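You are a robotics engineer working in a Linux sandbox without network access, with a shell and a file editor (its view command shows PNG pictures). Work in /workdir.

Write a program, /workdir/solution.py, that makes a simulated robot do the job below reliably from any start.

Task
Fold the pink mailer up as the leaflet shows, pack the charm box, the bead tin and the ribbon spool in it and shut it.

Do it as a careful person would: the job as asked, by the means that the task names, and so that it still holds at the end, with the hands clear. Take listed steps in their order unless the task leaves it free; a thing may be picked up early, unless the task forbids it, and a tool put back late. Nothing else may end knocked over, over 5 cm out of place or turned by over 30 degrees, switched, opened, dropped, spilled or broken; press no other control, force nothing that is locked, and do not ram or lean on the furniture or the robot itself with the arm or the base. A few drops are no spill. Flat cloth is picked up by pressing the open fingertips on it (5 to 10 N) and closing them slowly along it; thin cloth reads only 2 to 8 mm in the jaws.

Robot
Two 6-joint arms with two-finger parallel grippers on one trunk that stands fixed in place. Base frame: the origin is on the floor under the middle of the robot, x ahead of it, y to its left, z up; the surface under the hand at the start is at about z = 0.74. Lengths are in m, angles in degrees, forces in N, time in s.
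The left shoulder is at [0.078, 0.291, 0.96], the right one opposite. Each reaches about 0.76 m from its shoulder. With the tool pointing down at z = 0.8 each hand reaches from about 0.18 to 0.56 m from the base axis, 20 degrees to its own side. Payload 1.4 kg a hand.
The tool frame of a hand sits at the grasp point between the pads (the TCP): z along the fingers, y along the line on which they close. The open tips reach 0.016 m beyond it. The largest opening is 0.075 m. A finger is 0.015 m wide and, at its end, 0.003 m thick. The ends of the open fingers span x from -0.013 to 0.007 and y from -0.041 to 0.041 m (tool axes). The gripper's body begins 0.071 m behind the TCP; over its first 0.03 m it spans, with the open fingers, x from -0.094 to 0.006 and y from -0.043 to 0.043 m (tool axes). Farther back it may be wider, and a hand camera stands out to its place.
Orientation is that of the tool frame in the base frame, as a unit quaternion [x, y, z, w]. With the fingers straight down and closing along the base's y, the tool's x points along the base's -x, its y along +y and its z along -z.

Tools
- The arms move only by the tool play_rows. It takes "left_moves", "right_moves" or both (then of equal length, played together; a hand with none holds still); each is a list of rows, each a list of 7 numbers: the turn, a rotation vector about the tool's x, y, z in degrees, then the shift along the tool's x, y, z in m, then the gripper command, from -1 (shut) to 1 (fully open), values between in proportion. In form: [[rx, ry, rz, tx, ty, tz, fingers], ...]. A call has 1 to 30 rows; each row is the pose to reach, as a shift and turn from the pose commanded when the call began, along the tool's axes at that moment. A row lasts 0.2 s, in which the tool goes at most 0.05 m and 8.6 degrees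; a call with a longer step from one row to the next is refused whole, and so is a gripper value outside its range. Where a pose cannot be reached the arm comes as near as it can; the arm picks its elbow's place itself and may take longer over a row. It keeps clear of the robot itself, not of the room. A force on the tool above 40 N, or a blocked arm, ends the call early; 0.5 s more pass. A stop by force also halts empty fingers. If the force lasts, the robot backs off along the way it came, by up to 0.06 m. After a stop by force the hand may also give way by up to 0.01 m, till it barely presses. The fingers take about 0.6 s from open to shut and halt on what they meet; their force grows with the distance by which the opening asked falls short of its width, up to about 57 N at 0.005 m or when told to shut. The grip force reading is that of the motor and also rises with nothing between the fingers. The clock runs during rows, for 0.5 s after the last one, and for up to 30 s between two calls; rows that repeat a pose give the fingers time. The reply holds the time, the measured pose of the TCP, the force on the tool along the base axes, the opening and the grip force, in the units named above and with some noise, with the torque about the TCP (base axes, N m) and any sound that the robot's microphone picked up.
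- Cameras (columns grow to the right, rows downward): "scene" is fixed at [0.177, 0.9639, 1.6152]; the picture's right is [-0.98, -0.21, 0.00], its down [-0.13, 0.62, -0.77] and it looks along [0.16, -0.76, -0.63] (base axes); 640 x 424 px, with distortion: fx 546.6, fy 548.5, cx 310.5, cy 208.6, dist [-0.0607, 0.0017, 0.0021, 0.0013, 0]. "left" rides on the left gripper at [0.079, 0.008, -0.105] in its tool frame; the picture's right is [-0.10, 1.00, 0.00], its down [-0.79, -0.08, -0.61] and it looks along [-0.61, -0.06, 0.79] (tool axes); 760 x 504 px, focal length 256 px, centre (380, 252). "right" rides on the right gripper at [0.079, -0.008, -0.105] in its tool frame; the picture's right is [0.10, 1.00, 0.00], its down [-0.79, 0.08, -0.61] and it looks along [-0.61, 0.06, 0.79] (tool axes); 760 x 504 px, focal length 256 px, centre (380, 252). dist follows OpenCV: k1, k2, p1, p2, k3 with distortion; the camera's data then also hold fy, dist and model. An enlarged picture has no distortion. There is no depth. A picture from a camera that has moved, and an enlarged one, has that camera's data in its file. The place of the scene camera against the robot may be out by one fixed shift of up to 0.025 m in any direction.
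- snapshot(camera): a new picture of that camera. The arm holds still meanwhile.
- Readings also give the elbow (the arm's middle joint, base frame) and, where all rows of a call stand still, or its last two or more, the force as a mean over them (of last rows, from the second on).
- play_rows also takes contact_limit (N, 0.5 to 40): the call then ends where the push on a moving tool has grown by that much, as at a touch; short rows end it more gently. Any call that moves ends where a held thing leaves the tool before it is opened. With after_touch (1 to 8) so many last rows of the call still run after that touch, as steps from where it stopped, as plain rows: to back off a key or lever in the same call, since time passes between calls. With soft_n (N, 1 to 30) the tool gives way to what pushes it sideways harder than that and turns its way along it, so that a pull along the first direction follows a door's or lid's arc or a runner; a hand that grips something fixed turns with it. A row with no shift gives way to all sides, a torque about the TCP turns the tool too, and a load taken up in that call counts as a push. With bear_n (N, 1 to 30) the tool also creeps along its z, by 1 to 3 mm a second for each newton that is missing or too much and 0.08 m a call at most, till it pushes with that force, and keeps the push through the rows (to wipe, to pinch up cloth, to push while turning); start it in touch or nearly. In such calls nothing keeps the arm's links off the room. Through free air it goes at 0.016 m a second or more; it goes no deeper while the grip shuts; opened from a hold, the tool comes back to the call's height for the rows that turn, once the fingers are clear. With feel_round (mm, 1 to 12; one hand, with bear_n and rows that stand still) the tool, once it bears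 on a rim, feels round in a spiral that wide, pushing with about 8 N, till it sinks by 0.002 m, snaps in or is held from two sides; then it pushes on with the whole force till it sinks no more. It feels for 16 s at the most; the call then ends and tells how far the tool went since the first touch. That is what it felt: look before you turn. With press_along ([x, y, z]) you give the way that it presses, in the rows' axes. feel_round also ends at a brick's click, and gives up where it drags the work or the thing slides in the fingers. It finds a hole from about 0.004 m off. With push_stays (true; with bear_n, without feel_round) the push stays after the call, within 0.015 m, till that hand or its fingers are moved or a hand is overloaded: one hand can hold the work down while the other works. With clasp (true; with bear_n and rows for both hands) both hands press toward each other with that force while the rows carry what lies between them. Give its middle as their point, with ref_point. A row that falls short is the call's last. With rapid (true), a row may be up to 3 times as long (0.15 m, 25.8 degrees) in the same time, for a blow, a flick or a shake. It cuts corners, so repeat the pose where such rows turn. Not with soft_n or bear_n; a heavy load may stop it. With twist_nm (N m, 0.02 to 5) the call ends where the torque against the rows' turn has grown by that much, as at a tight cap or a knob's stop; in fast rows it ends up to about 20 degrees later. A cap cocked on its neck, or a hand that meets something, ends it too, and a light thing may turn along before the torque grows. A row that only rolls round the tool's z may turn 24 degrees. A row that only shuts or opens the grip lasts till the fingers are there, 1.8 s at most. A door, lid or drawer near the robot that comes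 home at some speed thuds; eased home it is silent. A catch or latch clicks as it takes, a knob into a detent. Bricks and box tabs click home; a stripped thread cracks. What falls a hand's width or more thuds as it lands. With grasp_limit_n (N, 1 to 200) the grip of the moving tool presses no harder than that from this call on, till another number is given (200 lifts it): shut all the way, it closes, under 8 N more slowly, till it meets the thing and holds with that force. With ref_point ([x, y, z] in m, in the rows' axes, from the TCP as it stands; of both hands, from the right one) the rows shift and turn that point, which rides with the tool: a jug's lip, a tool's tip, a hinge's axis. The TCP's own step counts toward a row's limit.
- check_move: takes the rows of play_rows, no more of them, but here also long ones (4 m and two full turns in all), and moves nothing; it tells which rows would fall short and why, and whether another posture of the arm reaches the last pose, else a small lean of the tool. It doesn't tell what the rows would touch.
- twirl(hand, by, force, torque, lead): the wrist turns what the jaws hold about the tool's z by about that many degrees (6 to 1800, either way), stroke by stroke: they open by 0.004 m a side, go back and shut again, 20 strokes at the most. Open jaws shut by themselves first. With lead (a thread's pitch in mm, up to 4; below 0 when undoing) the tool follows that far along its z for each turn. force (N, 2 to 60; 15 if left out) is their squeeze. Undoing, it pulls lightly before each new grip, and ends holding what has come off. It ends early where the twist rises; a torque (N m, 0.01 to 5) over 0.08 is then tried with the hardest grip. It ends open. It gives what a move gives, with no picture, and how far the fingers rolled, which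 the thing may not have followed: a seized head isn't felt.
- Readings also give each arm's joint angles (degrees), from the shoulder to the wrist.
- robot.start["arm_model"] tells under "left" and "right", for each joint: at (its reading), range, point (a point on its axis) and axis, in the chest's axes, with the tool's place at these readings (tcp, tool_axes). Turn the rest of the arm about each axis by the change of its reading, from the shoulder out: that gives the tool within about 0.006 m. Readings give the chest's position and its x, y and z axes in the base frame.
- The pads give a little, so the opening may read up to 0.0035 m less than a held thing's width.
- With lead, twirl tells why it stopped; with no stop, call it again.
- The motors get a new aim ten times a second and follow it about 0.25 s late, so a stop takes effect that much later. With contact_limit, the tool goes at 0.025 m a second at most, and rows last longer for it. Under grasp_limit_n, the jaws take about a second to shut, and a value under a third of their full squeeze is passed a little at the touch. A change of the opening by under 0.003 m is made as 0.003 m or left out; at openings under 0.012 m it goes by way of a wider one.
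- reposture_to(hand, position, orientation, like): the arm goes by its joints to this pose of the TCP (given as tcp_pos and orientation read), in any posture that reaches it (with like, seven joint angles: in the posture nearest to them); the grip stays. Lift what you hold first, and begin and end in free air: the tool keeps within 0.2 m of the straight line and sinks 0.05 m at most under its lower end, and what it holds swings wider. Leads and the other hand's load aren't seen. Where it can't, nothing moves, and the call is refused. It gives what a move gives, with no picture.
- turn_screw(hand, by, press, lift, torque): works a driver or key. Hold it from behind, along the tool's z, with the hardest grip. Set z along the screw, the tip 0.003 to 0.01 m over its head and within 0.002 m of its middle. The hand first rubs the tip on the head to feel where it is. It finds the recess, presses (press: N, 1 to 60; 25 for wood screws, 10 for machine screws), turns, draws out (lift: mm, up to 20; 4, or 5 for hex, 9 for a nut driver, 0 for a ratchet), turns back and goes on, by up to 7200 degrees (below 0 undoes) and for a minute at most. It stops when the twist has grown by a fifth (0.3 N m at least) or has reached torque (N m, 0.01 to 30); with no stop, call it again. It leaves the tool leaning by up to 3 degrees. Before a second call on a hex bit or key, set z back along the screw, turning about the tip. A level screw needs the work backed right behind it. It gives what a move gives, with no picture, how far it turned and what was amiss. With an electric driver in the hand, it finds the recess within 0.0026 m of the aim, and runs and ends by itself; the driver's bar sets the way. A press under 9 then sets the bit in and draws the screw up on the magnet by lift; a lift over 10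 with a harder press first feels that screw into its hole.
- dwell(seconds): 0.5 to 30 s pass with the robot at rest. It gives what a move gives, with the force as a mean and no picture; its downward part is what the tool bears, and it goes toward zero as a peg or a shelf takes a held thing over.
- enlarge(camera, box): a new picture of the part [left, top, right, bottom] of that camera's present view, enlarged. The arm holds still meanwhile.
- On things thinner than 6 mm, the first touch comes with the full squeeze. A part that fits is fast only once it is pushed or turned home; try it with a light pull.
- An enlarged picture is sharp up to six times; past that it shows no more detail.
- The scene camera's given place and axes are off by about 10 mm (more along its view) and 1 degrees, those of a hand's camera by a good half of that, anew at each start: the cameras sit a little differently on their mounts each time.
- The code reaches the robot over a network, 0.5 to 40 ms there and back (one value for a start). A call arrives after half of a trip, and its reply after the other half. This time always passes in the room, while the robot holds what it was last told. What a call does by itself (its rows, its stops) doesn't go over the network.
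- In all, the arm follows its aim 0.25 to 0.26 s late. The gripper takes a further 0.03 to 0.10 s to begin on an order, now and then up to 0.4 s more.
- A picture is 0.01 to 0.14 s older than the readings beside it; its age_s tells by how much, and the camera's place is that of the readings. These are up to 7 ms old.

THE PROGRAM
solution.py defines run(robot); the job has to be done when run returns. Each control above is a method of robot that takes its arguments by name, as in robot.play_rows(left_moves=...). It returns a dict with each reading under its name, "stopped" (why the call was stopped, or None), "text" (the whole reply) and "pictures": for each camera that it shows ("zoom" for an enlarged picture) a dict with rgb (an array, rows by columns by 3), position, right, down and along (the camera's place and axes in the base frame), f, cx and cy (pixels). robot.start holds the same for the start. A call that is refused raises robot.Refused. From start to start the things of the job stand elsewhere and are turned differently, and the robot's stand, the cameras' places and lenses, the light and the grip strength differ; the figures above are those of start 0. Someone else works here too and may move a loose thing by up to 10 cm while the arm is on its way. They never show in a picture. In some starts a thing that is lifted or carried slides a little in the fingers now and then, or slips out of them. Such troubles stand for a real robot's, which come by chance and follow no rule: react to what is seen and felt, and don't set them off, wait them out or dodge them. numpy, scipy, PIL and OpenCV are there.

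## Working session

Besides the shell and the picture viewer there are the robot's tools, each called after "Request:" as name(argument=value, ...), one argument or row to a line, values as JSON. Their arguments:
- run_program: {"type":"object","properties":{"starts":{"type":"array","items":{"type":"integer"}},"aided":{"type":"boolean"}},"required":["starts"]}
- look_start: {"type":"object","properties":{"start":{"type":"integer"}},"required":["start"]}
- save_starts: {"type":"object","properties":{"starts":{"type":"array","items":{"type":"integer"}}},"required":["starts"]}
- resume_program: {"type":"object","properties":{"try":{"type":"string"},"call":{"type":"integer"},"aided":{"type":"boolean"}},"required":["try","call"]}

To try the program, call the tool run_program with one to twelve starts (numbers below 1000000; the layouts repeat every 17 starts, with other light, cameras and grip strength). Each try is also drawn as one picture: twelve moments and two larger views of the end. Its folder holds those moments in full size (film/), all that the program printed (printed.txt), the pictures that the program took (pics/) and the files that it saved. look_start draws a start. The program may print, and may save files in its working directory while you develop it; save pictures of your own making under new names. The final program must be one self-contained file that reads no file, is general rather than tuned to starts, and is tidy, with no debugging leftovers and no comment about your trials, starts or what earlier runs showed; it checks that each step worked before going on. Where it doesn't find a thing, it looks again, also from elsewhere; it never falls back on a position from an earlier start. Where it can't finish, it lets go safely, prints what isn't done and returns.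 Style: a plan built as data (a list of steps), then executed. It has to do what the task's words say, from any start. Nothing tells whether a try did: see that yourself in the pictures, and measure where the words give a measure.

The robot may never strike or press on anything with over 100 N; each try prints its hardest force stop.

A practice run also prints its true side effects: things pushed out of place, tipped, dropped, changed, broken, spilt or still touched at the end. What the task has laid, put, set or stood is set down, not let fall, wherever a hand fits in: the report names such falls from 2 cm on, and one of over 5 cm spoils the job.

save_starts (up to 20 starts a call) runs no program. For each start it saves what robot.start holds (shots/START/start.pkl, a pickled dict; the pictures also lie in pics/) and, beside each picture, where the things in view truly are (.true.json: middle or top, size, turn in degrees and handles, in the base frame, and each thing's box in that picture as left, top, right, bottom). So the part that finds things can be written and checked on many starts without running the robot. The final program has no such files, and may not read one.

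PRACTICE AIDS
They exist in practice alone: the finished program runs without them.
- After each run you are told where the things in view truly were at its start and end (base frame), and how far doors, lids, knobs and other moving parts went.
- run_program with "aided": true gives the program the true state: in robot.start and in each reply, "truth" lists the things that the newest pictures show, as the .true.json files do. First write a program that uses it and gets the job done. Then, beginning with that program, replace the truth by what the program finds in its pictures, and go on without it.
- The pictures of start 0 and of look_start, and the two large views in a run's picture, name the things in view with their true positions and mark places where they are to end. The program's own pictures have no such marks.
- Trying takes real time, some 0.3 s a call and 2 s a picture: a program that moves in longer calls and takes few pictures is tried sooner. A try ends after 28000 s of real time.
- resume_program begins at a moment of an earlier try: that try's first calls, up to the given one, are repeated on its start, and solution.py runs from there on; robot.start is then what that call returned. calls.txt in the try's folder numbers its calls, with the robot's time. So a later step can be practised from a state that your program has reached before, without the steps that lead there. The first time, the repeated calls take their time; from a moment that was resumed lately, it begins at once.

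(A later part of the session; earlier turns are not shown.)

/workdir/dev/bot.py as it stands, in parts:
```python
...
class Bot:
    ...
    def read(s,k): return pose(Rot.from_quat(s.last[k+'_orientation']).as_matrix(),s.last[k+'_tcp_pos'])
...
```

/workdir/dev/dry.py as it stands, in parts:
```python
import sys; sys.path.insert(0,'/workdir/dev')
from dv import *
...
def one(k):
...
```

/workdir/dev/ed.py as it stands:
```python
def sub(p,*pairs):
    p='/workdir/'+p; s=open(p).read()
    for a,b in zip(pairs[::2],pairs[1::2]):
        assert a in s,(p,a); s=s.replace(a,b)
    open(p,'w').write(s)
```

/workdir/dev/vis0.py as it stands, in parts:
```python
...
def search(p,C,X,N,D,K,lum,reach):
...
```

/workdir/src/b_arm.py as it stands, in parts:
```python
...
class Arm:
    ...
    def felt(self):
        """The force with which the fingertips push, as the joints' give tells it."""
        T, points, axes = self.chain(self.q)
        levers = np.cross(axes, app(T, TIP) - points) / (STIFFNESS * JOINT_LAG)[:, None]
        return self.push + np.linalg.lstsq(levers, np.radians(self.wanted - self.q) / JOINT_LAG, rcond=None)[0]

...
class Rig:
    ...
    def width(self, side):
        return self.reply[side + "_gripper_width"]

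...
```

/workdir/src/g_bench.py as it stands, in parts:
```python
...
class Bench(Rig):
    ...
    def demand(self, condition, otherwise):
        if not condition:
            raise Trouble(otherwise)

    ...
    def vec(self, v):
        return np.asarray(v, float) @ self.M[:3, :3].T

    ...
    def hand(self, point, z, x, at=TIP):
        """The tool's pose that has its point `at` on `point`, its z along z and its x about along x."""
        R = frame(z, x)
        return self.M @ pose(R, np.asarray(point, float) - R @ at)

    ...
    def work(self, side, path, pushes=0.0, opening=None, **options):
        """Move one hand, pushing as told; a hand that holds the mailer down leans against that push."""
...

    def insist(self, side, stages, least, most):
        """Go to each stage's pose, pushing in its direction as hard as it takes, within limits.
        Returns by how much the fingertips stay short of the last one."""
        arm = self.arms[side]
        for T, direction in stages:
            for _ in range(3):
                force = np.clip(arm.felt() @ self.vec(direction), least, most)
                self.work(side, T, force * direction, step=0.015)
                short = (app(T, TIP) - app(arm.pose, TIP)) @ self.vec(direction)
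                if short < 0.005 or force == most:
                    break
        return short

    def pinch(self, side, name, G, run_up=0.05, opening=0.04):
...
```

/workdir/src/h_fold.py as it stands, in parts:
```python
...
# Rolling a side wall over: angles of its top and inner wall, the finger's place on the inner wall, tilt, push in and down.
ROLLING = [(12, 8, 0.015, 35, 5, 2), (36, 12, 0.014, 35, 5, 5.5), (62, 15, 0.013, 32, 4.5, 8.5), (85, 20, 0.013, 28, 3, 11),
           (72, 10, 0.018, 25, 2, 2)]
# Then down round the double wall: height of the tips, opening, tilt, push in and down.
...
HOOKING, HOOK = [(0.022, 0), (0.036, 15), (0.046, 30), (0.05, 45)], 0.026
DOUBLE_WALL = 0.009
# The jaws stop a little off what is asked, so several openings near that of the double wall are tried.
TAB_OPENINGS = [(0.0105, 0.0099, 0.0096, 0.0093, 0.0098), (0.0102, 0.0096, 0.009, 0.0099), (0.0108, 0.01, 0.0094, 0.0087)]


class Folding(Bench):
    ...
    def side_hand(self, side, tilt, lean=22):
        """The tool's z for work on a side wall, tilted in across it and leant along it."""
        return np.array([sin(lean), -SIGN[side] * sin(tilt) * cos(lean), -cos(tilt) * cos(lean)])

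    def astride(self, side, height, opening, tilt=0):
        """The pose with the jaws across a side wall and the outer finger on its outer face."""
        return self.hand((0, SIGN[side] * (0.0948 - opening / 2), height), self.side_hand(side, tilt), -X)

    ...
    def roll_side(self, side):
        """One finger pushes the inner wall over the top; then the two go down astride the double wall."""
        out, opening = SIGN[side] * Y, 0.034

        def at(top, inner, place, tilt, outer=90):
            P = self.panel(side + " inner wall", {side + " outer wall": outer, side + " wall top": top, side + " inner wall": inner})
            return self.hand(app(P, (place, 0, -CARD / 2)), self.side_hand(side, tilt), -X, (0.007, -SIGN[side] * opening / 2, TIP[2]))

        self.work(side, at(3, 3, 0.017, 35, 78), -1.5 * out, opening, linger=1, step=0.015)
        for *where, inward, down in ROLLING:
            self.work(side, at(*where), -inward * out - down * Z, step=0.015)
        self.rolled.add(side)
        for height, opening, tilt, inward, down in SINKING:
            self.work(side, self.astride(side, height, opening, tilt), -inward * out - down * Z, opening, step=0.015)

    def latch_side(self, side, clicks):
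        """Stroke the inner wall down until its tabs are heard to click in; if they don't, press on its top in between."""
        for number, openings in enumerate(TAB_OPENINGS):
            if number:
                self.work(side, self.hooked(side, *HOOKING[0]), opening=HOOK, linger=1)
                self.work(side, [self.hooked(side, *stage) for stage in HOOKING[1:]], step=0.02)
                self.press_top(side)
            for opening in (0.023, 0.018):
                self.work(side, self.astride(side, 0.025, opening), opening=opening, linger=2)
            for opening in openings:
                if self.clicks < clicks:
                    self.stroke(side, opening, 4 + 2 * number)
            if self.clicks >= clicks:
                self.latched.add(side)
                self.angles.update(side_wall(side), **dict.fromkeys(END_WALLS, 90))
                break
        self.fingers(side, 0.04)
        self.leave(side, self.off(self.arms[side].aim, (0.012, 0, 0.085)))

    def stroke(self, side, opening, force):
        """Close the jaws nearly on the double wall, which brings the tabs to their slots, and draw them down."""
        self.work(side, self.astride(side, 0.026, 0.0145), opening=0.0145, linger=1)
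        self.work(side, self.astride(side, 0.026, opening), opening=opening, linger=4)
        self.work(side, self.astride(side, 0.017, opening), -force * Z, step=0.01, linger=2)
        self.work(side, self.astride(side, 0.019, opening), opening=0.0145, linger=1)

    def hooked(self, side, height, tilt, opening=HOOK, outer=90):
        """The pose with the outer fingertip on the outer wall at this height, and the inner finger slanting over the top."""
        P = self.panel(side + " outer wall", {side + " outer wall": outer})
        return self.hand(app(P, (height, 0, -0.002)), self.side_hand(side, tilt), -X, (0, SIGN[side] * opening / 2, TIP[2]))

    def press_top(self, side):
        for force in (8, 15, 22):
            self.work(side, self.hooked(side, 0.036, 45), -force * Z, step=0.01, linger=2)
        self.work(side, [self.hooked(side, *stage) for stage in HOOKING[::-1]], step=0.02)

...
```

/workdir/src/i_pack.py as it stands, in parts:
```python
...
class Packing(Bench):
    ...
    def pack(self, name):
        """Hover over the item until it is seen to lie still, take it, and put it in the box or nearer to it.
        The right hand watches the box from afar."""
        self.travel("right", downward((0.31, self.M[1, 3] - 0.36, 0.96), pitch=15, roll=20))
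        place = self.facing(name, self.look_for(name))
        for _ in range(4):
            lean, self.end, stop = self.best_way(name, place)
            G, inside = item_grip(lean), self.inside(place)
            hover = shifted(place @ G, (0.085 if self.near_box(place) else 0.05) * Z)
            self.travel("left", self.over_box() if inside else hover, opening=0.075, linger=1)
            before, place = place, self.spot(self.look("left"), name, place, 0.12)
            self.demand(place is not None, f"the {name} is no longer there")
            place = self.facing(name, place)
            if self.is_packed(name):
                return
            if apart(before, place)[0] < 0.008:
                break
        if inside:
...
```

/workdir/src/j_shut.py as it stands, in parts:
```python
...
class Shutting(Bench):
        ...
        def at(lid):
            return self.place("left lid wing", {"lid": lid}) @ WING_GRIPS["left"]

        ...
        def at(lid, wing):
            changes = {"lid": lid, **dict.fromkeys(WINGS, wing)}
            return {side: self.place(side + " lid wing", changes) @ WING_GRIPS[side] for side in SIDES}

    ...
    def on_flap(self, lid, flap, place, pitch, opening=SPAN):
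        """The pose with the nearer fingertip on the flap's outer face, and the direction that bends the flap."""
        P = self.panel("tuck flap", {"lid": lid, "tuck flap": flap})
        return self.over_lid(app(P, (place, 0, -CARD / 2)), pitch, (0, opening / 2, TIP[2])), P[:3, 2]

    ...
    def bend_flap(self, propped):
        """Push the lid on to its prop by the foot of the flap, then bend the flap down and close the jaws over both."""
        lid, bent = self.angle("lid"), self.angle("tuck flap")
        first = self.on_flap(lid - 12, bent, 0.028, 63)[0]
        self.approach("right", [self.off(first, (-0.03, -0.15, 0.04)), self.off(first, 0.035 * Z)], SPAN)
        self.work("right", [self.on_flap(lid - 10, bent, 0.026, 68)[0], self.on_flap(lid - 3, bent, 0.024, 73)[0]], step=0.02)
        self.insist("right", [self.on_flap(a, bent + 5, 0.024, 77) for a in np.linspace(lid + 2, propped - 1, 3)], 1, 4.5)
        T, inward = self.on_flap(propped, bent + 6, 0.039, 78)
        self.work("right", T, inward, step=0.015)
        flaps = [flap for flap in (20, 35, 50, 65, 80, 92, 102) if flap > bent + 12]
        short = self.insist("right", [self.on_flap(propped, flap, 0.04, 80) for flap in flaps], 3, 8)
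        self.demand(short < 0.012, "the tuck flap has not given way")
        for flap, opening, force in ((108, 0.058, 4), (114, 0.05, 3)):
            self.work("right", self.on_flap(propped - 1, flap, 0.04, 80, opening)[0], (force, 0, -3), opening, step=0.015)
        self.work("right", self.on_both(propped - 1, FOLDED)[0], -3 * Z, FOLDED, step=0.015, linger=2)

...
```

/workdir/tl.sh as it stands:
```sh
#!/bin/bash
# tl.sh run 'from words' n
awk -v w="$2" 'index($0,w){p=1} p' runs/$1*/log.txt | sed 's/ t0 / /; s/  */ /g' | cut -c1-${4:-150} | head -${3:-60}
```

```bash
cd /workdir; for k in 20 32; do echo "### $k"; ./tl.sh 094_start$k "== roll the left" 120 190 | grep -E 'roll_side:286|latch_side|stroke:31[01]|heard' | sed -E 's/ f\[[^]]*\]//; s/ [0-9.]+ [0-9.]+ tab/ tab/' | tail -n +4| head -26; done
```

```text
### 20
591 roll_side:286 l[0 72 22] e[0 3 0] w38.2 |1,-3,-0 |90.4 99.0 46.6 tab 50.2,10.3
593 roll_side:286 l[1 75 22] e[-1 3 1] w33.4 |1,-3,-0 |90.5 99.0 52.1 tab 55.4,7.0
595 roll_side:286 l[1 77 21] e[-1 3 2] w27.6 |1,-3,-0 |90.4 99.0 58.6 tab 62.0,4.0
599 latch_side:296 l[1 80 23] e[-2 3 1] w23.0 |1,-4,-1 |88.8 82.3 81.0 tab 68.0,4.7
601 latch_side:296 l[1 82 24] e[-1 4 1] w18.9 |1,-4,-1 |89.3 82.1 85.1 tab 72.2,3.3
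605 stroke:310 l[1 85 25] e[-1 4 1] w10.8 |1,-4,-1 |89.8 69.5 107.9 tab 83.8,3.1
607 stroke:311 l[1 86 23] e[-1 4 -6] w10.8 |1,-4,-1 |89.8 69.6 108.0 tab 84.1,3.0
613 stroke:310 l[0 86 29] e[0 4 -3] w10.6 |1,-3,-1 |89.8 69.5 108.0 tab 84.0,3.0
615 stroke:311 l[0 86 24] e[0 4 -7] w10.6 |1,-3,-1 |89.8 69.6 108.1 tab 84.2,3.0
621 stroke:310 l[0 86 31] e[0 4 -5] w10.3 |1,-3,-1 |89.8 69.5 108.1 tab 84.1,3.0
623 stroke:311 l[0 86 27] e[0 4 -10] w10.3 |1,-3,-1 |89.8 69.6 108.1 tab 84.2,3.0
629 stroke:310 l[0 87 31] e[0 4 -5] w9.9 |1,-3,-1 |89.9 69.4 108.9 tab 84.9,3.0
631 stroke:311 l[-1 87 28] e[1 3 -11] w9.9 |1,-3,-1 |89.9 69.4 108.9 tab 84.9,3.0
637 stroke:310 l[-1 87 29] e[0 3 -3] w10.3 |1,-2,-1 |89.9 69.5 108.8 tab 84.8,3.0
639 stroke:311 l[-1 87 21] e[1 3 -4] w10.6 |1,-2,-1 |89.9 69.5 108.8 tab 84.8,3.0
643 latch_side:292 l[1 85 24] e[-1 -2 -1] w25.5 |0,-2,-1 |89.8 69.5 108.8 tab 84.8,3.0
645 latch_side:293 l[-2 86 60] e[2 1 1] w25.5 |0,-3,-1 |89.8 69.5 108.6 tab 84.6,3.0
657 latch_side:296 l[0 85 25] e[0 -2 0] w22.5 |0,-2,-1 |89.8 69.6 108.2 tab 84.3,3.0
659 latch_side:296 l[-1 86 22] e[1 0 3] w17.5 |0,-2,-1 |89.8 69.6 108.2 tab 84.3,3.0
663 stroke:310 l[-1 88 23] e[1 2 2] w10.1 |0,-2,-1 |89.7 75.8 103.4 tab 85.6,2.3
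 ! 665 heard: click, click
665 stroke:311 l[-5 89 5] e[5 1 12] w10.1 |0,-2,-1 |89.7 80.7 99.6 tab 86.7,1.7
669 latch_side:304 l[-5 92 7] e[5 -2 12] w40.3 |0,-2,-1 |89.6 81.0 98.2 tab 85.5,1.7
671 latch_side:305 l[10 90 103] e[2 0 1] w40.3 |0,-2,-1 |89.6 81.0 98.2 tab 85.5,1.7
### 32
694 roll_side:286 l[-2 73 18] e[2 2 5] w38.1 |-0,-2,-1 |90.4 98.9 49.9 tab 53.2,8.4
696 roll_side:286 l[-2 75 17] e[2 3 6] w34.1 |-0,-2,-1 |90.4 99.0 54.1 tab 57.4,6.1
698 roll_side:286 l[-2 78 17] e[2 3 6] w27.0 |-1,-2,-1 |89.6 98.3 62.0 tab 64.8,3.4
700 latch_side:296 l[-2 80 18] e[2 3 7] w23.6 |-1,-2,-1 |89.0 90.2 73.6 tab 68.5,3.5
702 latch_side:296 l[-2 83 19] e[2 3 6] w18.3 |-1,-2,-1 |89.1 78.5 90.9 tab 74.7,3.3
706 stroke:310 l[-3 86 19] e[3 3 7] w10.9 |-1,-2,-1 |89.8 69.5 108.0 tab 84.0,3.0
708 stroke:311 l[-4 86 17] e[4 3 0] w10.9 |-1,-2,-1 |89.8 69.6 108.0 tab 84.1,3.0
714 stroke:310 l[-4 87 20] e[4 3 6] w10.9 |-2,-1,-1 |89.8 69.5 108.4 tab 84.4,3.0
716 stroke:311 l[-5 87 16] e[4 3 1] w10.9 |-2,-1,-1 |89.8 69.5 108.4 tab 84.4,3.0
722 stroke:310 l[-2 87 25] e[2 3 1] w10.5 |-2,-1,-1 |89.8 69.4 108.7 tab 84.6,3.0
724 stroke:311 l[-2 87 21] e[2 3 -4] w10.5 |-2,-1,-1 |89.9 69.5 108.8 tab 84.8,3.0
730 stroke:310 l[-3 88 24] e[3 2 2] w9.9 |-2,-1,-1 |89.9 69.2 109.7 tab 85.5,3.0
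732 stroke:311 l[-3 88 21] e[3 2 -5] w9.9 |-2,-1,-1 |89.9 69.2 109.7 tab 85.5,3.0
738 stroke:310 l[-2 88 26] e[2 2 0] w10.2 |-2,-0,-1 |89.9 69.2 109.6 tab 85.4,3.0
740 stroke:311 l[-3 88 19] e[2 2 -3] w10.5 |-2,-0,-1 |89.9 69.2 109.6 tab 85.4,3.0
744 latch_side:292 l[0 85 21] e[0 -2 3] w26.4 |-2,-0,-1 |89.9 69.3 109.6 tab 85.5,3.0
746 latch_side:293 l[-4 87 56] e[4 -1 5] w26.4 |-2,-1,-1 |89.9 69.3 109.5 tab 85.4,3.0
756 latch_side:296 l[-2 85 20] e[2 -2 4] w22.9 |-4,1,-1 |89.9 69.4 109.2 tab 85.2,3.0
758 latch_side:296 l[-3 88 19] e[3 -2 6] w17.7 |-4,1,-1 |89.9 69.4 109.2 tab 85.2,3.0
762 stroke:310 l[-3 89 19] e[3 1 7] w10.5 |-4,-0,-1 |89.9 69.3 109.2 tab 85.1,3.0
764 stroke:311 l[-4 89 16] e[4 1 1] w10.5 |-4,-0,-1 |89.9 69.4 109.3 tab 85.3,3.0
770 stroke:310 l[-4 89 19] e[4 1 7] w9.3 |-4,1,-1 |90.0 70.6 109.4 tab 86.7,2.8
 ! 772 heard: click, click
772 stroke:311 l[-5 90 13] e[5 0 4] w9.6 |-5,1,-1 |89.7 80.4 100.0 tab 86.8,1.7
776 latch_side:304 l[-7 93 7] e[7 -3 12] w39.7 |-5,1,-1 |89.6 81.1 98.1 tab 85.5,1.6
778 latch_side:305 l[9 91 97] e[3 0 7] w39.7 |-5,0,-1 |89.6 81.1 98.1 tab 85.5,1.6
```

```bash
cd /workdir; cat > /tmp/st.py <<'E'
import re,glob
rows=[]
for r in sorted(glob.glob('runs/09[0-9]_*')):
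    if not glob.glob(r+'/log.txt'): continue
    L=open(r+'/log.txt').read().split('\n'); idx=[i for i,l in enumerate(L) if re.match(r' *\d+ stroke:',l)]
    for j in range(0,len(idx)-3,4):
        a,b,c,d=idx[j:j+4]
        g=lambda l:(float(re.search(r' w([\d.]+)',l).group(1)),*map(float,re.search(r'tab ([\d.]+),([\d.]+)',l).groups()),int(re.search(r'[lr]\[-?\d+ -?\d+ (-?\d+)\]',l).group(1)))
        B,C=g(L[b]),g(L[c])
        if B[2]>6: continue
        ok=any('click' in l for l in L[a:d]); side=L[b].split()[2][0]
        rows.append((B[0],side,B[1],B[2],B[3],C[3],ok,r[5:]))
for x in sorted(rows,reverse=True): print(f'{x[0]}{x[1]} {x[2]},{x[3]} z{x[4]}>{x[5]} {"OK" if x[6] else "--"}',end=' | ')
E
python3 /tmp/st.py
```

```text
13.0r 85.5,1.7 z27>6 OK | 12.8l 85.6,2.2 z25>9 OK | 10.9r 85.3,3.0 z23>9 -- | 10.9r 85.2,3.0 z25>10 -- | 10.9l 85.2,3.0 z24>9 -- | 10.9l 84.4,3.0 z20>16 -- | 10.9l 84.0,3.0 z19>17 -- | 10.8r 84.2,3.0 z23>18 -- | 10.8l 84.2,3.0 z22>20 -- | 10.8l 83.8,3.1 z25>23 -- | 10.7r 84.5,3.0 z24>17 -- | 10.6r 85.3,3.0 z22>12 -- | 10.6r 85.2,3.0 z24>13 -- | 10.6r 84.5,3.0 z27>19 -- | 10.6r 84.2,3.0 z26>19 -- | 10.6l 85.3,3.0 z24>11 -- | 10.6l 84.0,3.0 z29>24 -- | 10.5r 85.2,3.0 z22>13 -- | 10.5r 84.4,3.0 z26>19 -- | 10.5r 84.3,3.0 z24>16 -- | 10.5l 85.6,1.8 z22>12 OK | 10.5l 85.1,3.0 z19>16 -- | 10.5l 84.6,3.0 z25>21 -- | 10.4r 85.6,1.7 z24>13 OK | 10.4r 85.3,3.0 z22>15 -- | 10.4r 85.2,3.0 z23>16 -- | 10.4r 84.5,3.0 z27>20 -- | 10.4l 85.8,1.7 z24>8 OK | 10.4l 85.6,1.8 z22>11 OK | 10.3r 85.4,3.0 z23>14 -- | 10.3r 85.3,3.0 z27>18 OK | 10.3r 85.3,3.0 z23>15 -- | 10.3r 85.3,3.0 z23>13 -- | 10.3r 85.2,3.0 z23>15 -- | 10.3l 86.0,1.7 z24>12 OK | 10.3l 85.5,1.9 z24>11 OK | 10.3l 85.5,1.8 z22>12 OK | 10.3l 85.4,3.0 z21>11 -- | 10.3l 85.3,3.0 z23>13 -- | 10.3l 85.3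,3.0 z22>17 -- | 10.3l 84.8,3.0 z29>21 -- | 10.3l 84.6,3.0 z25>20 -- | 10.3l 84.1,3.0 z31>27 -- | 10.2r 85.4,3.0 z23>18 -- | 10.2r 85.4,3.0 z23>16 -- | 10.2r 85.3,3.0 z27>18 -- | 10.2r 85.3,3.0 z26>9 -- | 10.2r 85.2,3.0 z26>17 -- | 10.2r 85.2,3.0 z24>18 -- | 10.2r 85.1,3.0 z23>19 -- | 10.2l 85.4,3.0 z26>19 -- | 10.2l 85.3,3.0 z21>14 -- | 10.1r 85.5,3.0 z24>12 -- | 10.1r 85.4,2.2 z27>5 -- | 10.1r 85.3,3.0 z28>20 -- | 10.1r 85.3,3.0 z27>19 -- | 10.1r 85.2,3.0 z27>19 -- | 10.1l 85.6,2.3 z23>5 OK | 10.0r 85.1,3.0 z27>21 -- | 10.0l 85.3,3.0 z24>22 -- | 9.9r 86.1,2.8 z26>16 OK | 9.9r 85.9,1.9 z26>12 OK | 9.9r 85.5,3.0 z26>17 OK | 9.9r 85.5,3.0 z26>16 OK | 9.9r 85.4,3.0 z27>18 OK | 9.9r 85.4,3.0 z26>17 OK | 9.9r 85.2,3.0 z27>20 -- | 9.9l 86.2,2.2 z21>13 OK | 9.9l 85.9,2.3 z24>12 -- | 9.9l 85.5,3.0 z24>22 -- | 9.9l 85.5,3.0 z24>21 -- | 9.9l 85.4,3.0 z26>19 -- | 9.9l 85.4,3.0 z25>23 -- | 9.9l 85.3,3.0 z21>17 -- | 9.9l 84.9,3.0 z31>28 -- | 9.8r 85.3,3.0 z27>21 -- | 9.7r 86.6,1.8 z27>17 OK | 9.6r 86.7,2.2 z26>16 OK | 9.6r 86.7,2.0 z28>18 OK | 9.6l 86.8,1.9 z26>18 OK | 9.6l 86.4,2.3 z20>6 OK | 9.5r 86.7,2.5 z27>16 OK | 9.5l 86.8,1.8 z19>15 OK | 9.4r 86.7,2.6 z26>16 OK | 9.4r 86.7,2.5 z26>18 OK | 9.4l 86.7,2.8 z19>16 -- | 9.3r 86.8,2.9 z26>18 OK | 9.3r 86.8,2.8 z24>17 OK | 9.3r 86.7,2.9 z26>19 OK | 9.3l 86.7,2.8 z19>13 OK | 9.2r 86.7,2.9 z27>18 OK | 9.2l 86.7,1.6 z25>23 OK | 8.9r 86.9,3.0 z28>11 -- | 8.6r 86.8,2.5 z24>23 -- | 8.6l 86.8,2.5 z23>22 -- | 
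```

```bash
cd /workdir; export OMP_NUM_THREADS=1; python3 - <<'E'
import sys; sys.path.insert(0,'/workdir/dev')
from ed import sub
sub('src/g_bench.py','''    def insist(self, side, stages, least, most):
        """Go to each stage's pose, pushing in its direction as hard as it takes, within limits.
        Returns by how much the fingertips stay short of the last one."""
        arm = self.arms[side]
        for T, direction in stages:
            for _ in range(3):
                force = np.clip(arm.felt() @ self.vec(direction), least, most)
                self.work(side, T, force * direction, step=0.015)
                short = (app(T, TIP) - app(arm.pose, TIP)) @ self.vec(direction)
                if short < 0.005 or force == most:
                    break
        return short
''','''    def lag(self, side, direction):
        """By how much the fingertips are short of their aim, in this direction."""
        return (app(self.arms[side].aim, TIP) - app(self.arms[side].pose, TIP)) @ self.vec(direction)

    def insist(self, side, stages, least, most):
        """Go to each stage's pose, pushing in its direction as hard as it takes, within limits."""
        for T, direction in stages:
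            for _ in range(3):
                force = np.clip(self.arms[side].felt() @ self.vec(direction), least, most)
                self.work(side, T, force * direction, step=0.015)
                if self.lag(side, direction) < 0.005 or force == most:
                    break
''')
sub('src/j_shut.py','''        flaps = [flap for flap in (20, 35, 50, 65, 80, 92, 102) if flap > bent + 12]
        short = self.insist("right", [self.on_flap(propped, flap, 0.04, 80) for flap in flaps], 3, 8)
        self.demand(short < 0.012, "the tuck flap has not given way")
''','''        stages = [self.on_flap(propped, flap, 0.04, 80) for flap in (20, 35, 50, 65, 80, 92, 102) if flap > bent + 12]
        self.insist("right", stages, 3, 8)
        self.demand(abs(self.lag("right", stages[-1][1])) < 0.012, "the finger has slipped off the tuck flap")
''')
sub('src/h_fold.py','''ROLLING = [(12, 8, 0.015, 35, 5, 2), (36, 12, 0.014, 35, 5, 5.5), (62, 15, 0.013, 32, 4.5, 8.5), (85, 20, 0.013, 28, 3, 11),
           (72, 10, 0.018, 25, 2, 2)]''','''ROLLING = [(12, 8, 0.017, 35, 5, 2), (24, 10, 0.0165, 35, 5.5, 3.5), (38, 12, 0.0155, 35, 5.3, 5.5), (62, 15, 0.014, 32, 4.5, 8.5),
           (85, 20, 0.0135, 28, 3, 11), (72, 10, 0.018, 25, 2, 2)]''',
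'''DOUBLE_WALL = 0.009
# The jaws stop a little off what is asked, so several openings near that of the double wall are tried.
TAB_OPENINGS = [(0.0105, 0.0099, 0.0096, 0.0093, 0.0098), (0.0102, 0.0096, 0.009, 0.0099), (0.0108, 0.01, 0.0094, 0.0087)]
''','''DOUBLE_WALL = 0.009
OVER_SLOTS = 0.0095   # the opening at which the jaws hold the inner wall's tabs over their slots
''',
'''        self.work(side, at(3, 3, 0.017, 35, 78), -1.5 * out, opening, linger=1, step=0.015)
        for *where, inward, down in ROLLING:
            self.work(side, at(*where), -inward * out - down * Z, step=0.015)
''','''        self.work(side, at(3, 3, 0.019, 35, 78), -1.5 * out, opening, linger=1, step=0.015)
        for *where, inward, down in ROLLING:
            self.work(side, at(*where), -inward * out - down * Z, step=0.015)
            self.demand(self.lag(side, -out) < 0.007, "the finger has slipped off the side wall")
''',
'''            return self.hand(app(P, (place, 0, -CARD / 2)), self.side_hand(side, tilt), -X, (0.007, -SIGN[side] * opening / 2, TIP[2]))
''','''            point = app(P, (place + 0.001 * (self.attempt - 1), 0, -CARD / 2))
            return self.hand(point, self.side_hand(side, tilt), -X, (0.007, -SIGN[side] * opening / 2, TIP[2]))
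''',
'''        for number, openings in enumerate(TAB_OPENINGS):
            if number:''','''        asked = OVER_SLOTS - 0.0002
        for number in range(3):
            if number:''',
'''            for opening in openings:
                if self.clicks < clicks:
                    self.stroke(side, opening, 4 + 2 * number)
''','''            for _ in range(4):
                if self.clicks < clicks:
                    reached = self.stroke(side, asked, 4.5 + 2 * number)
                    asked += np.clip(0.7 * (OVER_SLOTS - 0.0001 * number - reached), -0.0005, 0.0005)
''',
'''        """Close the jaws nearly on the double wall, which brings the tabs to their slots, and draw them down."""''','''        """Close the jaws nearly on the double wall and draw them down. They stop a little off the opening that is asked:
        the one that they reach is returned."""''',
'''        self.work(side, self.astride(side, 0.017, opening), -force * Z, step=0.01, linger=2)
        self.work(side, self.astride(side, 0.019, opening), opening=0.0145, linger=1)
''','''        closed = self.width(side)
        self.work(side, self.astride(side, 0.017, opening), -force * Z, step=0.01, linger=2)
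        reached = (closed + self.width(side)) / 2
        self.work(side, self.astride(side, 0.019, opening), opening=0.0145, linger=1)
        return reached
''',
'''        for force in (8, 15, 22):
            self.work(side, self.hooked(side, 0.036, 45), -force * Z, step=0.01, linger=2)
''','''        for force in (4, 8, 12):
            self.work(side, self.hooked(side, 0.036, 45), -force * Z, step=0.01, linger=2)
            self.demand(self.lag(side, Z) < 0.008, "the side wall is not under the finger")
''')
E
grep -n "np.clip(0.7" src/h_fold.py; cat src/i_pack.py | sed -n 1,200p | grep -n "insist\|lag" ; printf "import sys; sys.path.insert(0,'/workdir/dev')\nfrom dv import *\nrun=dev()\n" > solution.py; cp solution.py dev/full_stub.py; CAL=1 timeout 570 python3 dev/dry.py | grep -vE '^(set_down|put_in|take|pack|bring_lid|bear)'
```

```text
302:                    asked += np.clip(0.7 * (OVER_SLOTS - 0.0001 * number - reached), -0.0005, 0.0005)
slide:50 plater 0:-2 6:4
slide:51 plater 0:-3 7:-2 10:3
tip_up:101 platel 0:-1 3:-2 8:6 9:1 16:-4
fold_ear:187 plater 0:7 2:2 3:5 6:7 8:7 10:2 11:5 14:7 16:7
hold_front:127 r-FW 0:8 8:8 16:8
hold_front:127 r-RFE 0:5 3:6 8:5 11:6 16:5
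slide:46 rooml 4:-2
fold_back:140 r-TF 4:8
fold_ear:186 roomr 4:0
fold_ear:187 roomr 4:1
straighten:209 roomr 4:1
raise_side:264 roomr 4:1
see(find the mailer rooml 5:1
slide:53 plater 7:6 10:6
fold_side:234 l-LLW 7:5 15:5
see(roll the right sid l-LLW 7:6
see(turn the mailer sq rooml 15:0
see(fold the right ear rooml 15:0
see(stand both walls u l-LLW 15:5
tip_up:102 platel 16:5
```

Request:
run_program(
  starts=[28,33,34,35,36,38,39,41,43,46,48,49],
  aided=true,
)

```text
start 28: the program ran to its end; ended at 953 s after 1045 calls; force stops 0; side effects: none; picture: runs/096_start28/film.png
truly, at the start (base frame, m): pink mailer middle [0.421, -0.144, 0.741], turned -74.0 degrees; charm box middle [0.376, 0.172, 0.752], turned -98.0 degrees; pink mailer inside top [0.424, -0.142, 0.743], turned -74.0 degrees; bead tin middle [0.464, 0.154, 0.752], turned -112.0 degrees; ribbon spool middle [0.552, 0.136, 0.752], turned -87.0 degrees; pink mailer front wall middle [0.334, -0.168, 0.741], turned to 0.0 degrees (shut 90.0, open 0.0); pink mailer left front ear middle [0.303, -0.056, 0.741], turned to -0.0 degrees (shut 90.0, open 0.0); pink mailer left outer wall middle [0.387, -0.023, 0.741], turned to -0.0 degrees (shut 90.0, open 0.0); pink mailer left wall top middle [0.378, 0.01, 0.741], turned to 0.0 degrees (shut 90.0, open 0.0); pink mailer right front ear middle [0.366, -0.279, 0.741], turned to -0.0 degrees (shut 90.0, open 0.0); pink mailer left inner wall middle [0.368, 0.043, 0.741], turned to 0.0 degrees (shut 90.0, open 0.0); pink mailer back wall middle [0.508, -0.119, 0.741], turned to -0.0 degrees (shut 90.0, open 0.0); pink mailer left back ear middle [0.475, -0.008, 0.741], turned to 0.0 degrees (shut 90.0, open 0.0); pink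 mailer right outer wall middle [0.454, -0.264, 0.741], turned to -0.0 degrees (shut 90.0, open 0.0); pink mailer right wall top middle [0.463, -0.298, 0.741], turned to 0.0 degrees (shut 90.0, open 0.0); pink mailer right back ear middle [0.538, -0.232, 0.741], turned to 0.0 degrees (shut 90.0, open 0.0)
truly, at the end (base frame, m): pink mailer middle [0.469, -0.09, 0.741], turned -100.0 degrees; charm box middle [0.46, -0.14, 0.751], turned 170.0 degrees; bead tin middle [0.467, -0.091, 0.752], turned 152.0 degrees; pink mailer right wall top middle [0.454, -0.179, 0.805], turned to 80.6 degrees (shut 90.0, open 0.0); pink mailer left wall top middle [0.485, -0.001, 0.804], turned to 94.0 degrees (shut 90.0, open 0.0); pink mailer left lid wing middle [0.484, -0.009, 0.779], turned to 89.0 degrees (shut 90.0, open 0.0); pink mailer right lid wing middle [0.456, -0.171, 0.779], turned to 89.0 degrees (shut 90.0, open 0.0); pink mailer right outer wall middle [0.453, -0.182, 0.773], turned to 89.6 degrees (shut 90.0, open 0.0); pink mailer left outer wall middle [0.485, 0.002, 0.773], turned to 89.6 degrees (shut 90.0, open 0.0); pink mailer right inner wall middle [0.454, -0.175, 0.775], turned to 98.6 degrees (shut 90.0, open 0.0); pink mailer left inner wall middle [0.484, -0.005, 0.773], turned to 85.4 degrees (shut 90.0, open 0.0); pink mailer lid middle [0.47, -0.09, 0.802], turned to 91.1 degrees (shut 90.0, open 0.0); order tray middle [0.464, 0.154, 0.744], turned -102.0 degrees; pink mailer front wall middle [0.411, -0.08, 0.773], turned to 89.2 degrees (shut 90.0, open 0.0); pink mailer tuck flap middle [0.414, -0.08, 0.772], turned to 88.5 degrees (shut 90.0, open 0.0); pink mailer back wall middle [0.527, -0.1, 0.773], turned to 91.2 degrees (shut 90.0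, open 0.0)
truly, parts that move: pink mailer front wall turns from 90 (shut) to 0 (open) degrees: 0 at the start, -0.2 to 146.5 on the way, 89.2 at the end; pink mailer left front ear turns from 90 (shut) to 0 (open) degrees: -0 at the start, -23.5 to 172 on the way, 89.5 at the end; pink mailer left outer wall turns from 90 (shut) to 0 (open) degrees: -0 at the start, -0 to 90.7 on the way, 89.6 at the end; pink mailer left wall top turns from 90 (shut) to 0 (open) degrees: 0 at the start, -0.1 to 99 on the way, 94 at the end; pink mailer right front ear turns from 90 (shut) to 0 (open) degrees: -0 at the start, -23.5 to 172 on the way, 89.5 at the end; pink mailer left inner wall turns from 90 (shut) to 0 (open) degrees: 0 at the start, 0 to 110.1 on the way, 85.4 at the end; pink mailer back wall turns from 90 (shut) to 0 (open) degrees: -0 at the start, -0 to 145.9 on the way, 91.2 at the end; pink mailer left back ear turns from 90 (shut) to 0 (open) degrees: 0 at the start, -22.4 to 166.8 on the way, 89.5 at the end
The mailer is folded, packed and shut.

start 33: the program ran to its end; ended at 883 s after 934 calls; force stops 0; side effects: none; picture: runs/096_start33/film.png
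truly, at the start (base frame, m): pink mailer middle [0.284, -0.196, 0.741], turned -107.0 degrees; charm box middle [0.266, 0.149, 0.752], turned -83.0 degrees; pink mailer inside top [0.288, -0.197, 0.743], turned -107.0 degrees; bead tin middle [0.355, 0.154, 0.752], turned -97.0 degrees; ribbon spool middle [0.445, 0.158, 0.752], turned -72.0 degrees; pink mailer left outer wall middle [0.321, -0.077, 0.741], turned to -0.0 degrees (shut 90.0, open 0.0); pink mailer front wall middle [0.198, -0.17, 0.741], turned to 0.0 degrees (shut 90.0, open 0.0); pink mailer back wall middle [0.371, -0.223, 0.741], turned to -0.0 degrees (shut 90.0, open 0.0); pink mailer left wall top middle [0.331, -0.043, 0.741], turned to 0.0 degrees (shut 90.0, open 0.0); pink mailer left front ear middle [0.233, -0.059, 0.741], turned to -0.0 degrees (shut 90.0, open 0.0); pink mailer left back ear middle [0.404, -0.111, 0.741], turned to 0.0 degrees (shut 90.0, open 0.0); order tray middle [0.355, 0.154, 0.744], turned -87.0 degrees; pink mailer left inner wall middle [0.341, -0.01, 0.741], turned to 0.0 degrees (shut 90.0, open 0.0); pink mailer right outer wall middle [0.248, -0.316, 0.741], turned to -0.0 degrees (shut 90.0, open 0.0); pink mailer lid middle [0.456, -0.248, 0.741], turned to -0.0 degrees (shut 90.0, open 0.0); pink mailer left lid wing middle [0.487, -0.148, 0.741], turned to 0.0 degrees (shut 90.0, open 0.0)
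truly, at the end (base frame, m): pink mailer middle [0.467, -0.089, 0.741], turned -104.0 degrees; pink mailer left wall top middle [0.489, -0.002, 0.804], turned to 93.9 degrees (shut 90.0, open 0.0); pink mailer right wall top middle [0.445, -0.177, 0.805], turned to 81.4 degrees (shut 90.0, open 0.0); pink mailer left lid wing middle [0.488, -0.009, 0.779], turned to 89.0 degrees (shut 90.0, open 0.0); pink mailer right lid wing middle [0.448, -0.169, 0.779], turned to 89.0 degrees (shut 90.0, open 0.0); pink mailer left outer wall middle [0.49, 0.001, 0.773], turned to 89.6 degrees (shut 90.0, open 0.0); pink mailer right outer wall middle [0.445, -0.18, 0.773], turned to 89.6 degrees (shut 90.0, open 0.0); pink mailer left inner wall middle [0.488, -0.005, 0.773], turned to 85.4 degrees (shut 90.0, open 0.0); pink mailer right inner wall middle [0.446, -0.173, 0.775], turned to 97.9 degrees (shut 90.0, open 0.0); pink mailer lid middle [0.467, -0.089, 0.802], turned to 91.1 degrees (shut 90.0, open 0.0); pink mailer front wall middle [0.41, -0.075, 0.773], turned to 89.2 degrees (shut 90.0, open 0.0); pink mailer tuck flap middle [0.412, -0.076, 0.772], turned to 88.5 degrees (shut 90.0, open 0.0); pink mailer back wall middle [0.524, -0.103, 0.773], turned to 91.2 degrees (shut 90.0, open 0.0); order tray middle [0.355, 0.154, 0.744], turned -87.0 degrees; mailer leaflet middle [0.802, -0.075, 0.873], turned -90.0 degrees
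truly, parts that move: pink mailer left outer wall turns from 90 (shut) to 0 (open) degrees: -0 at the start, -0 to 90.6 on the way, 89.6 at the end; pink mailer front wall turns from 90 (shut) to 0 (open) degrees: 0 at the start, -0.1 to 146.7 on the way, 89.2 at the end; pink mailer back wall turns from 90 (shut) to 0 (open) degrees: -0 at the start, -0 to 144.5 on the way, 91.2 at the end; pink mailer left wall top turns from 90 (shut) to 0 (open) degrees: 0 at the start, 0 to 99 on the way, 93.9 at the end; pink mailer left front ear turns from 90 (shut) to 0 (open) degrees: -0 at the start, -24.2 to 169.2 on the way, 89.5 at the end; pink mailer left back ear turns from 90 (shut) to 0 (open) degrees: 0 at the start, -18.8 to 169.1 on the way, 89.5 at the end; pink mailer left inner wall turns from 90 (shut) to 0 (open) degrees: 0 at the start, -0.1 to 109.6 on the way, 85.4 at the end; pink mailer right outer wall turns from 90 (shut) to 0 (open) degrees: -0 at the start, -0 to 90.7 on the way, 89.6 at the end
The mailer is folded, packed and shut.

start 34: the program ran to its end; ended at 858 s after 785 calls; force stops 0; side effects: none; picture: runs/096_start34/film.png
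truly, at the start (base frame, m): pink mailer middle [0.296, -0.157, 0.741], turned -98.0 degrees; charm box middle [0.282, 0.217, 0.752], turned -81.0 degrees; pink mailer inside top [0.3, -0.157, 0.743], turned -98.0 degrees; bead tin middle [0.372, 0.225, 0.752], turned -95.0 degrees; ribbon spool middle [0.461, 0.233, 0.752], turned -70.0 degrees; order tray middle [0.372, 0.225, 0.744], turned -85.0 degrees; pink mailer left outer wall middle [0.313, -0.033, 0.741], turned to -0.0 degrees (shut 90.0, open 0.0); pink mailer back wall middle [0.386, -0.169, 0.741], turned to -0.0 degrees (shut 90.0, open 0.0); pink mailer left back ear middle [0.4, -0.053, 0.741], turned to 0.0 degrees (shut 90.0, open 0.0); pink mailer front wall middle [0.207, -0.145, 0.741], turned to 0.0 degrees (shut 90.0, open 0.0); pink mailer left wall top middle [0.317, 0.002, 0.741], turned to 0.0 degrees (shut 90.0, open 0.0); pink mailer left front ear middle [0.223, -0.03, 0.741], turned to -0.0 degrees (shut 90.0, open 0.0); pink mailer left inner wall middle [0.322, 0.036, 0.741], turned to 0.0 degrees (shut 90.0, open 0.0); pink mailer right outer wall middle [0.28, -0.28, 0.741], turned to -0.0 degrees (shut 90.0, open 0.0); pink mailer lid middle [0.474, -0.18, 0.741], turned to -0.0 degrees (shut 90.0, open 0.0); pink mailer left lid wing middle [0.488, -0.076, 0.741], turned to 0.0 degrees (shut 90.0, open 0.0)
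truly, at the end (base frame, m): pink mailer middle [0.421, -0.046, 0.8], turned -88.0 degrees; charm box middle [0.282, 0.217, 0.752], turned -81.0 degrees; pink mailer inside top [0.423, -0.046, 0.796], turned -88.0 degrees; bead tin middle [0.372, 0.225, 0.752], turned -95.0 degrees; ribbon spool middle [0.461, 0.233, 0.752], turned -70.0 degrees; pink mailer front wall middle [0.446, -0.045, 0.862], turned to 90.6 degrees (shut 90.0, open 0.0); pink mailer right outer wall middle [0.457, -0.138, 0.803], turned to 89.6 degrees (shut 90.0, open 0.0); pink mailer left wall top middle [0.481, 0.046, 0.807], turned to 80.7 degrees (shut 90.0, open 0.0); pink mailer left outer wall middle [0.449, 0.048, 0.803], turned to 89.6 degrees (shut 90.0, open 0.0); pink mailer left inner wall middle [0.451, 0.041, 0.804], turned to 98.6 degrees (shut 90.0, open 0.0); pink mailer right lid wing middle [0.553, -0.146, 0.746], turned to 0.0 degrees (shut 90.0, open 0.0); pink mailer left lid wing middle [0.544, 0.064, 0.746], turned to 0.3 degrees (shut 90.0, open 0.0); pink mailer lid middle [0.548, -0.041, 0.746], turned to -10.0 degrees (shut 90.0, open 0.0); order tray middle [0.372, 0.225, 0.744], turned -85.0 degrees; pink mailer tuck flap middle [0.633, -0.038, 0.742], turned to 1.9 degrees (shut 90.0, open 0.0); mailer leaflet middle [0.794, -0.036, 0.873], turned -99.0 degrees
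truly, parts that move: pink mailer left outer wall turns from 90 (shut) to 0 (open) degrees: -0 at the start, -0 to 90.6 on the way, 89.6 at the end; pink mailer back wall turns from 90 (shut) to 0 (open) degrees: -0 at the start, -0 to 145.9 on the way, 90.5 at the end; pink mailer left back ear turns from 90 (shut) to 0 (open) degrees: 0 at the start, -22.5 to 169.1 on the way, 89.5 at the end; pink mailer front wall turns from 90 (shut) to 0 (open) degrees: 0 at the start, 0 to 146.4 on the way, 90.6 at the end; pink mailer left wall top turns from 90 (shut) to 0 (open) degrees: 0 at the start, 0 to 99 on the way, 80.7 at the end; pink mailer left front ear turns from 90 (shut) to 0 (open) degrees: -0 at the start, -23.4 to 168.6 on the way, 89.6 at the end; pink mailer left inner wall turns from 90 (shut) to 0 (open) degrees: 0 at the start, 0 to 110.3 on the way, 98.6 at the end; pink mailer right outer wall turns from 90 (shut) to 0 (open) degrees: -0 at the start, -0 to 90.7 on the way, 89.6 at the end
Could not bring the box to the tray. Not done: pack the charm box; pack the bead tin; pack the ribbon spool; fold the lid's wings in; tuck the flap in; press the lid home.

start 35: the program ran to its end; ended at 918 s after 998 calls; force stops 0; side effects: none; picture: runs/096_start35/film.png
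truly, at the start (base frame, m): pink mailer middle [0.409, -0.252, 0.741], turned -63.0 degrees; charm box middle [0.377, 0.102, 0.752], turned -81.0 degrees; pink mailer inside top [0.412, -0.25, 0.743], turned -63.0 degrees; bead tin middle [0.466, 0.11, 0.752], turned -95.0 degrees; ribbon spool middle [0.556, 0.118, 0.752], turned -70.0 degrees; pink mailer left front ear middle [0.276, -0.189, 0.741], turned to -0.0 degrees (shut 90.0, open 0.0); pink mailer front wall middle [0.328, -0.293, 0.741], turned to 0.0 degrees (shut 90.0, open 0.0); pink mailer left outer wall middle [0.352, -0.14, 0.741], turned to -0.0 degrees (shut 90.0, open 0.0); pink mailer left wall top middle [0.336, -0.109, 0.741], turned to 0.0 degrees (shut 90.0, open 0.0); pink mailer left inner wall middle [0.321, -0.079, 0.741], turned to 0.0 degrees (shut 90.0, open 0.0); pink mailer left back ear middle [0.436, -0.108, 0.741], turned to 0.0 degrees (shut 90.0, open 0.0); pink mailer back wall middle [0.489, -0.211, 0.741], turned to -0.0 degrees (shut 90.0, open 0.0); pink mailer right front ear middle [0.382, -0.396, 0.741], turned to -0.0 degrees (shut 90.0, open 0.0); pink mailer right outer wall middle [0.465, -0.363, 0.741], turned to -0.0 degrees (shut 90.0, open 0.0); pink mailer right wall top middle [0.481, -0.395, 0.741], turned to 0.0 degrees (shut 90.0, open 0.0); pink mailer right back ear middle [0.541, -0.315, 0.741], turned to 0.0 degrees (shut 90.0, open 0.0)
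truly, at the end (base frame, m): pink mailer middle [0.475, -0.084, 0.741], turned -99.0 degrees; charm box middle [0.466, -0.137, 0.751], turned 172.0 degrees; bead tin middle [0.478, -0.092, 0.752], turned 168.0 degrees; pink mailer right wall top middle [0.461, -0.173, 0.805], turned to 80.5 degrees (shut 90.0, open 0.0); pink mailer left wall top middle [0.489, 0.005, 0.804], turned to 94.8 degrees (shut 90.0, open 0.0); pink mailer right lid wing middle [0.463, -0.166, 0.779], turned to 89.0 degrees (shut 90.0, open 0.0); pink mailer right outer wall middle [0.461, -0.177, 0.773], turned to 89.6 degrees (shut 90.0, open 0.0); pink mailer right inner wall middle [0.462, -0.17, 0.775], turned to 98.7 degrees (shut 90.0, open 0.0); pink mailer left lid wing middle [0.489, -0.003, 0.779], turned to 88.1 degrees (shut 90.0, open 0.0); pink mailer left outer wall middle [0.49, 0.008, 0.773], turned to 89.6 degrees (shut 90.0, open 0.0); pink mailer left inner wall middle [0.489, 0.001, 0.773], turned to 85.4 degrees (shut 90.0, open 0.0); pink mailer lid middle [0.476, -0.084, 0.802], turned to 91.1 degrees (shut 90.0, open 0.0); order tray middle [0.466, 0.11, 0.744], turned -85.0 degrees; pink mailer front wall middle [0.417, -0.075, 0.773], turned to 89.2 degrees (shut 90.0, open 0.0); pink mailer tuck flap middle [0.42, -0.075, 0.772], turned to 88.5 degrees (shut 90.0, open 0.0); pink mailer back wall middle [0.533, -0.093, 0.773], turned to 91.2 degrees (shut 90.0, open 0.0)
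truly, parts that move: pink mailer left front ear turns from 90 (shut) to 0 (open) degrees: -0 at the start, -23.5 to 170.4 on the way, 89.5 at the end; pink mailer front wall turns from 90 (shut) to 0 (open) degrees: 0 at the start, -0.2 to 146.4 on the way, 89.2 at the end; pink mailer left outer wall turns from 90 (shut) to 0 (open) degrees: -0 at the start, -0 to 90.7 on the way, 89.6 at the end; pink mailer left wall top turns from 90 (shut) to 0 (open) degrees: 0 at the start, -0.1 to 99 on the way, 94.8 at the end; pink mailer left inner wall turns from 90 (shut) to 0 (open) degrees: 0 at the start, 0 to 109.5 on the way, 85.4 at the end; pink mailer left back ear turns from 90 (shut) to 0 (open) degrees: 0 at the start, -14.7 to 170.2 on the way, 89.5 at the end; pink mailer back wall turns from 90 (shut) to 0 (open) degrees: -0 at the start, -0 to 143.1 on the way, 91.2 at the end; pink mailer right front ear turns from 90 (shut) to 0 (open) degrees: -0 at the start, -23.5 to 172 on the way, 89.5 at the end
The mailer is folded, packed and shut.

start 36: the program ran to its end; ended at 876 s after 939 calls; force stops 0; side effects: none; picture: runs/096_start36/film.png
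truly, at the start (base frame, m): pink mailer middle [0.325, -0.088, 0.741], turned -122.0 degrees; charm box middle [0.464, 0.179, 0.752], turned 81.0 degrees; pink mailer inside top [0.329, -0.091, 0.743], turned -122.0 degrees; bead tin middle [0.376, 0.199, 0.752], turned 67.0 degrees; ribbon spool middle [0.289, 0.22, 0.752], turned 92.0 degrees; pink mailer front wall middle [0.249, -0.041, 0.741], turned to 0.0 degrees (shut 90.0, open 0.0); order tray middle [0.376, 0.199, 0.744], turned 77.0 degrees; pink mailer right front ear middle [0.188, -0.14, 0.741], turned to -0.0 degrees (shut 90.0, open 0.0); pink mailer left front ear middle [0.311, 0.057, 0.741], turned to -0.0 degrees (shut 90.0, open 0.0); pink mailer right outer wall middle [0.259, -0.194, 0.741], turned to -0.0 degrees (shut 90.0, open 0.0); pink mailer left outer wall middle [0.392, 0.017, 0.741], turned to -0.0 degrees (shut 90.0, open 0.0); pink mailer left inner wall middle [0.428, 0.076, 0.741], turned to 0.0 degrees (shut 90.0, open 0.0); pink mailer back wall middle [0.402, -0.137, 0.741], turned to -0.0 degrees (shut 90.0, open 0.0); pink mailer right wall top middle [0.24, -0.224, 0.741], turned to 0.0 degrees (shut 90.0, open 0.0); pink mailer left wall top middle [0.41, 0.047, 0.741], turned to 0.0 degrees (shut 90.0, open 0.0); pink mailer right back ear middle [0.339, -0.234, 0.741], turned to 0.0 degrees (shut 90.0, open 0.0)
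truly, at the end (base frame, m): pink mailer middle [0.459, -0.094, 0.741], turned -104.0 degrees; charm box middle [0.445, -0.138, 0.751], turned -12.0 degrees; bead tin middle [0.455, -0.092, 0.752], turned -37.0 degrees; pink mailer right wall top middle [0.437, -0.182, 0.805], turned to 81.3 degrees (shut 90.0, open 0.0); pink mailer left wall top middle [0.481, -0.007, 0.804], turned to 93.9 degrees (shut 90.0, open 0.0); pink mailer right lid wing middle [0.44, -0.174, 0.779], turned to 89.0 degrees (shut 90.0, open 0.0); pink mailer left lid wing middle [0.479, -0.014, 0.779], turned to 89.0 degrees (shut 90.0, open 0.0); pink mailer right outer wall middle [0.436, -0.185, 0.773], turned to 89.6 degrees (shut 90.0, open 0.0); pink mailer right inner wall middle [0.438, -0.178, 0.775], turned to 98.0 degrees (shut 90.0, open 0.0); pink mailer left outer wall middle [0.481, -0.003, 0.773], turned to 89.6 degrees (shut 90.0, open 0.0); pink mailer left inner wall middle [0.48, -0.01, 0.773], turned to 85.4 degrees (shut 90.0, open 0.0); pink mailer lid middle [0.459, -0.094, 0.802], turned to 91.2 degrees (shut 90.0, open 0.0); pink mailer front wall middle [0.401, -0.08, 0.773], turned to 89.2 degrees (shut 90.0, open 0.0); pink mailer tuck flap middle [0.404, -0.081, 0.772], turned to 88.4 degrees (shut 90.0, open 0.0); pink mailer back wall middle [0.515, -0.108, 0.773], turned to 91.2 degrees (shut 90.0, open 0.0); order tray middle [0.376, 0.199, 0.744], turned 77.0 degrees
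truly, parts that move: pink mailer front wall turns from 90 (shut) to 0 (open) degrees: 0 at the start, -0.2 to 146.3 on the way, 89.2 at the end; pink mailer right front ear turns from 90 (shut) to 0 (open) degrees: -0 at the start, -23.2 to 172 on the way, 89.5 at the end; pink mailer left front ear turns from 90 (shut) to 0 (open) degrees: -0 at the start, -23.2 to 172 on the way, 89.5 at the end; pink mailer right outer wall turns from 90 (shut) to 0 (open) degrees: -0 at the start, -0 to 90.7 on the way, 89.6 at the end; pink mailer left outer wall turns from 90 (shut) to 0 (open) degrees: -0 at the start, -0 to 90.7 on the way, 89.6 at the end; pink mailer left inner wall turns from 90 (shut) to 0 (open) degrees: 0 at the start, 0 to 102.9 on the way, 85.4 at the end; pink mailer back wall turns from 90 (shut) to 0 (open) degrees: -0 at the start, -0 to 143.9 on the way, 91.2 at the end; pink mailer right wall top turns from 90 (shut) to 0 (open) degrees: 0 at the start, 0 to 98.9 on the way, 81.3 at the end
The mailer is folded, packed and shut.

start 38: the program ran to its end; ended at 260 s after 284 calls; force stops 0; side effects: none; picture: runs/096_start38/film.png
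truly, at the start (base frame, m): pink mailer middle [0.441, -0.286, 0.741], turned -119.0 degrees; charm box middle [0.458, 0.046, 0.752], turned -83.0 degrees; pink mailer inside top [0.444, -0.288, 0.743], turned -119.0 degrees; bead tin middle [0.548, 0.051, 0.752], turned -97.0 degrees; ribbon spool middle [0.638, 0.056, 0.752], turned -72.0 degrees; pink mailer front wall middle [0.362, -0.242, 0.741], turned to 0.0 degrees (shut 90.0, open 0.0); pink mailer right front ear middle [0.307, -0.345, 0.741], turned to -0.0 degrees (shut 90.0, open 0.0); pink mailer left front ear middle [0.419, -0.141, 0.741], turned to -0.0 degrees (shut 90.0, open 0.0); pink mailer right outer wall middle [0.381, -0.395, 0.741], turned to -0.0 degrees (shut 90.0, open 0.0); pink mailer left outer wall middle [0.501, -0.176, 0.741], turned to -0.0 degrees (shut 90.0, open 0.0); pink mailer right wall top middle [0.364, -0.426, 0.741], turned to 0.0 degrees (shut 90.0, open 0.0); pink mailer back wall middle [0.52, -0.329, 0.741], turned to -0.0 degrees (shut 90.0, open 0.0); pink mailer left wall top middle [0.518, -0.146, 0.741], turned to 0.0 degrees (shut 90.0, open 0.0); pink mailer right inner wall middle [0.348, -0.456, 0.741], turned to 0.0 degrees (shut 90.0, open 0.0); pink mailer right back ear middle [0.463, -0.431, 0.741], turned to 0.0 degrees (shut 90.0, open 0.0); pink mailer left back ear middle [0.575, -0.227, 0.741], turned to 0.0 degrees (shut 90.0, open 0.0)
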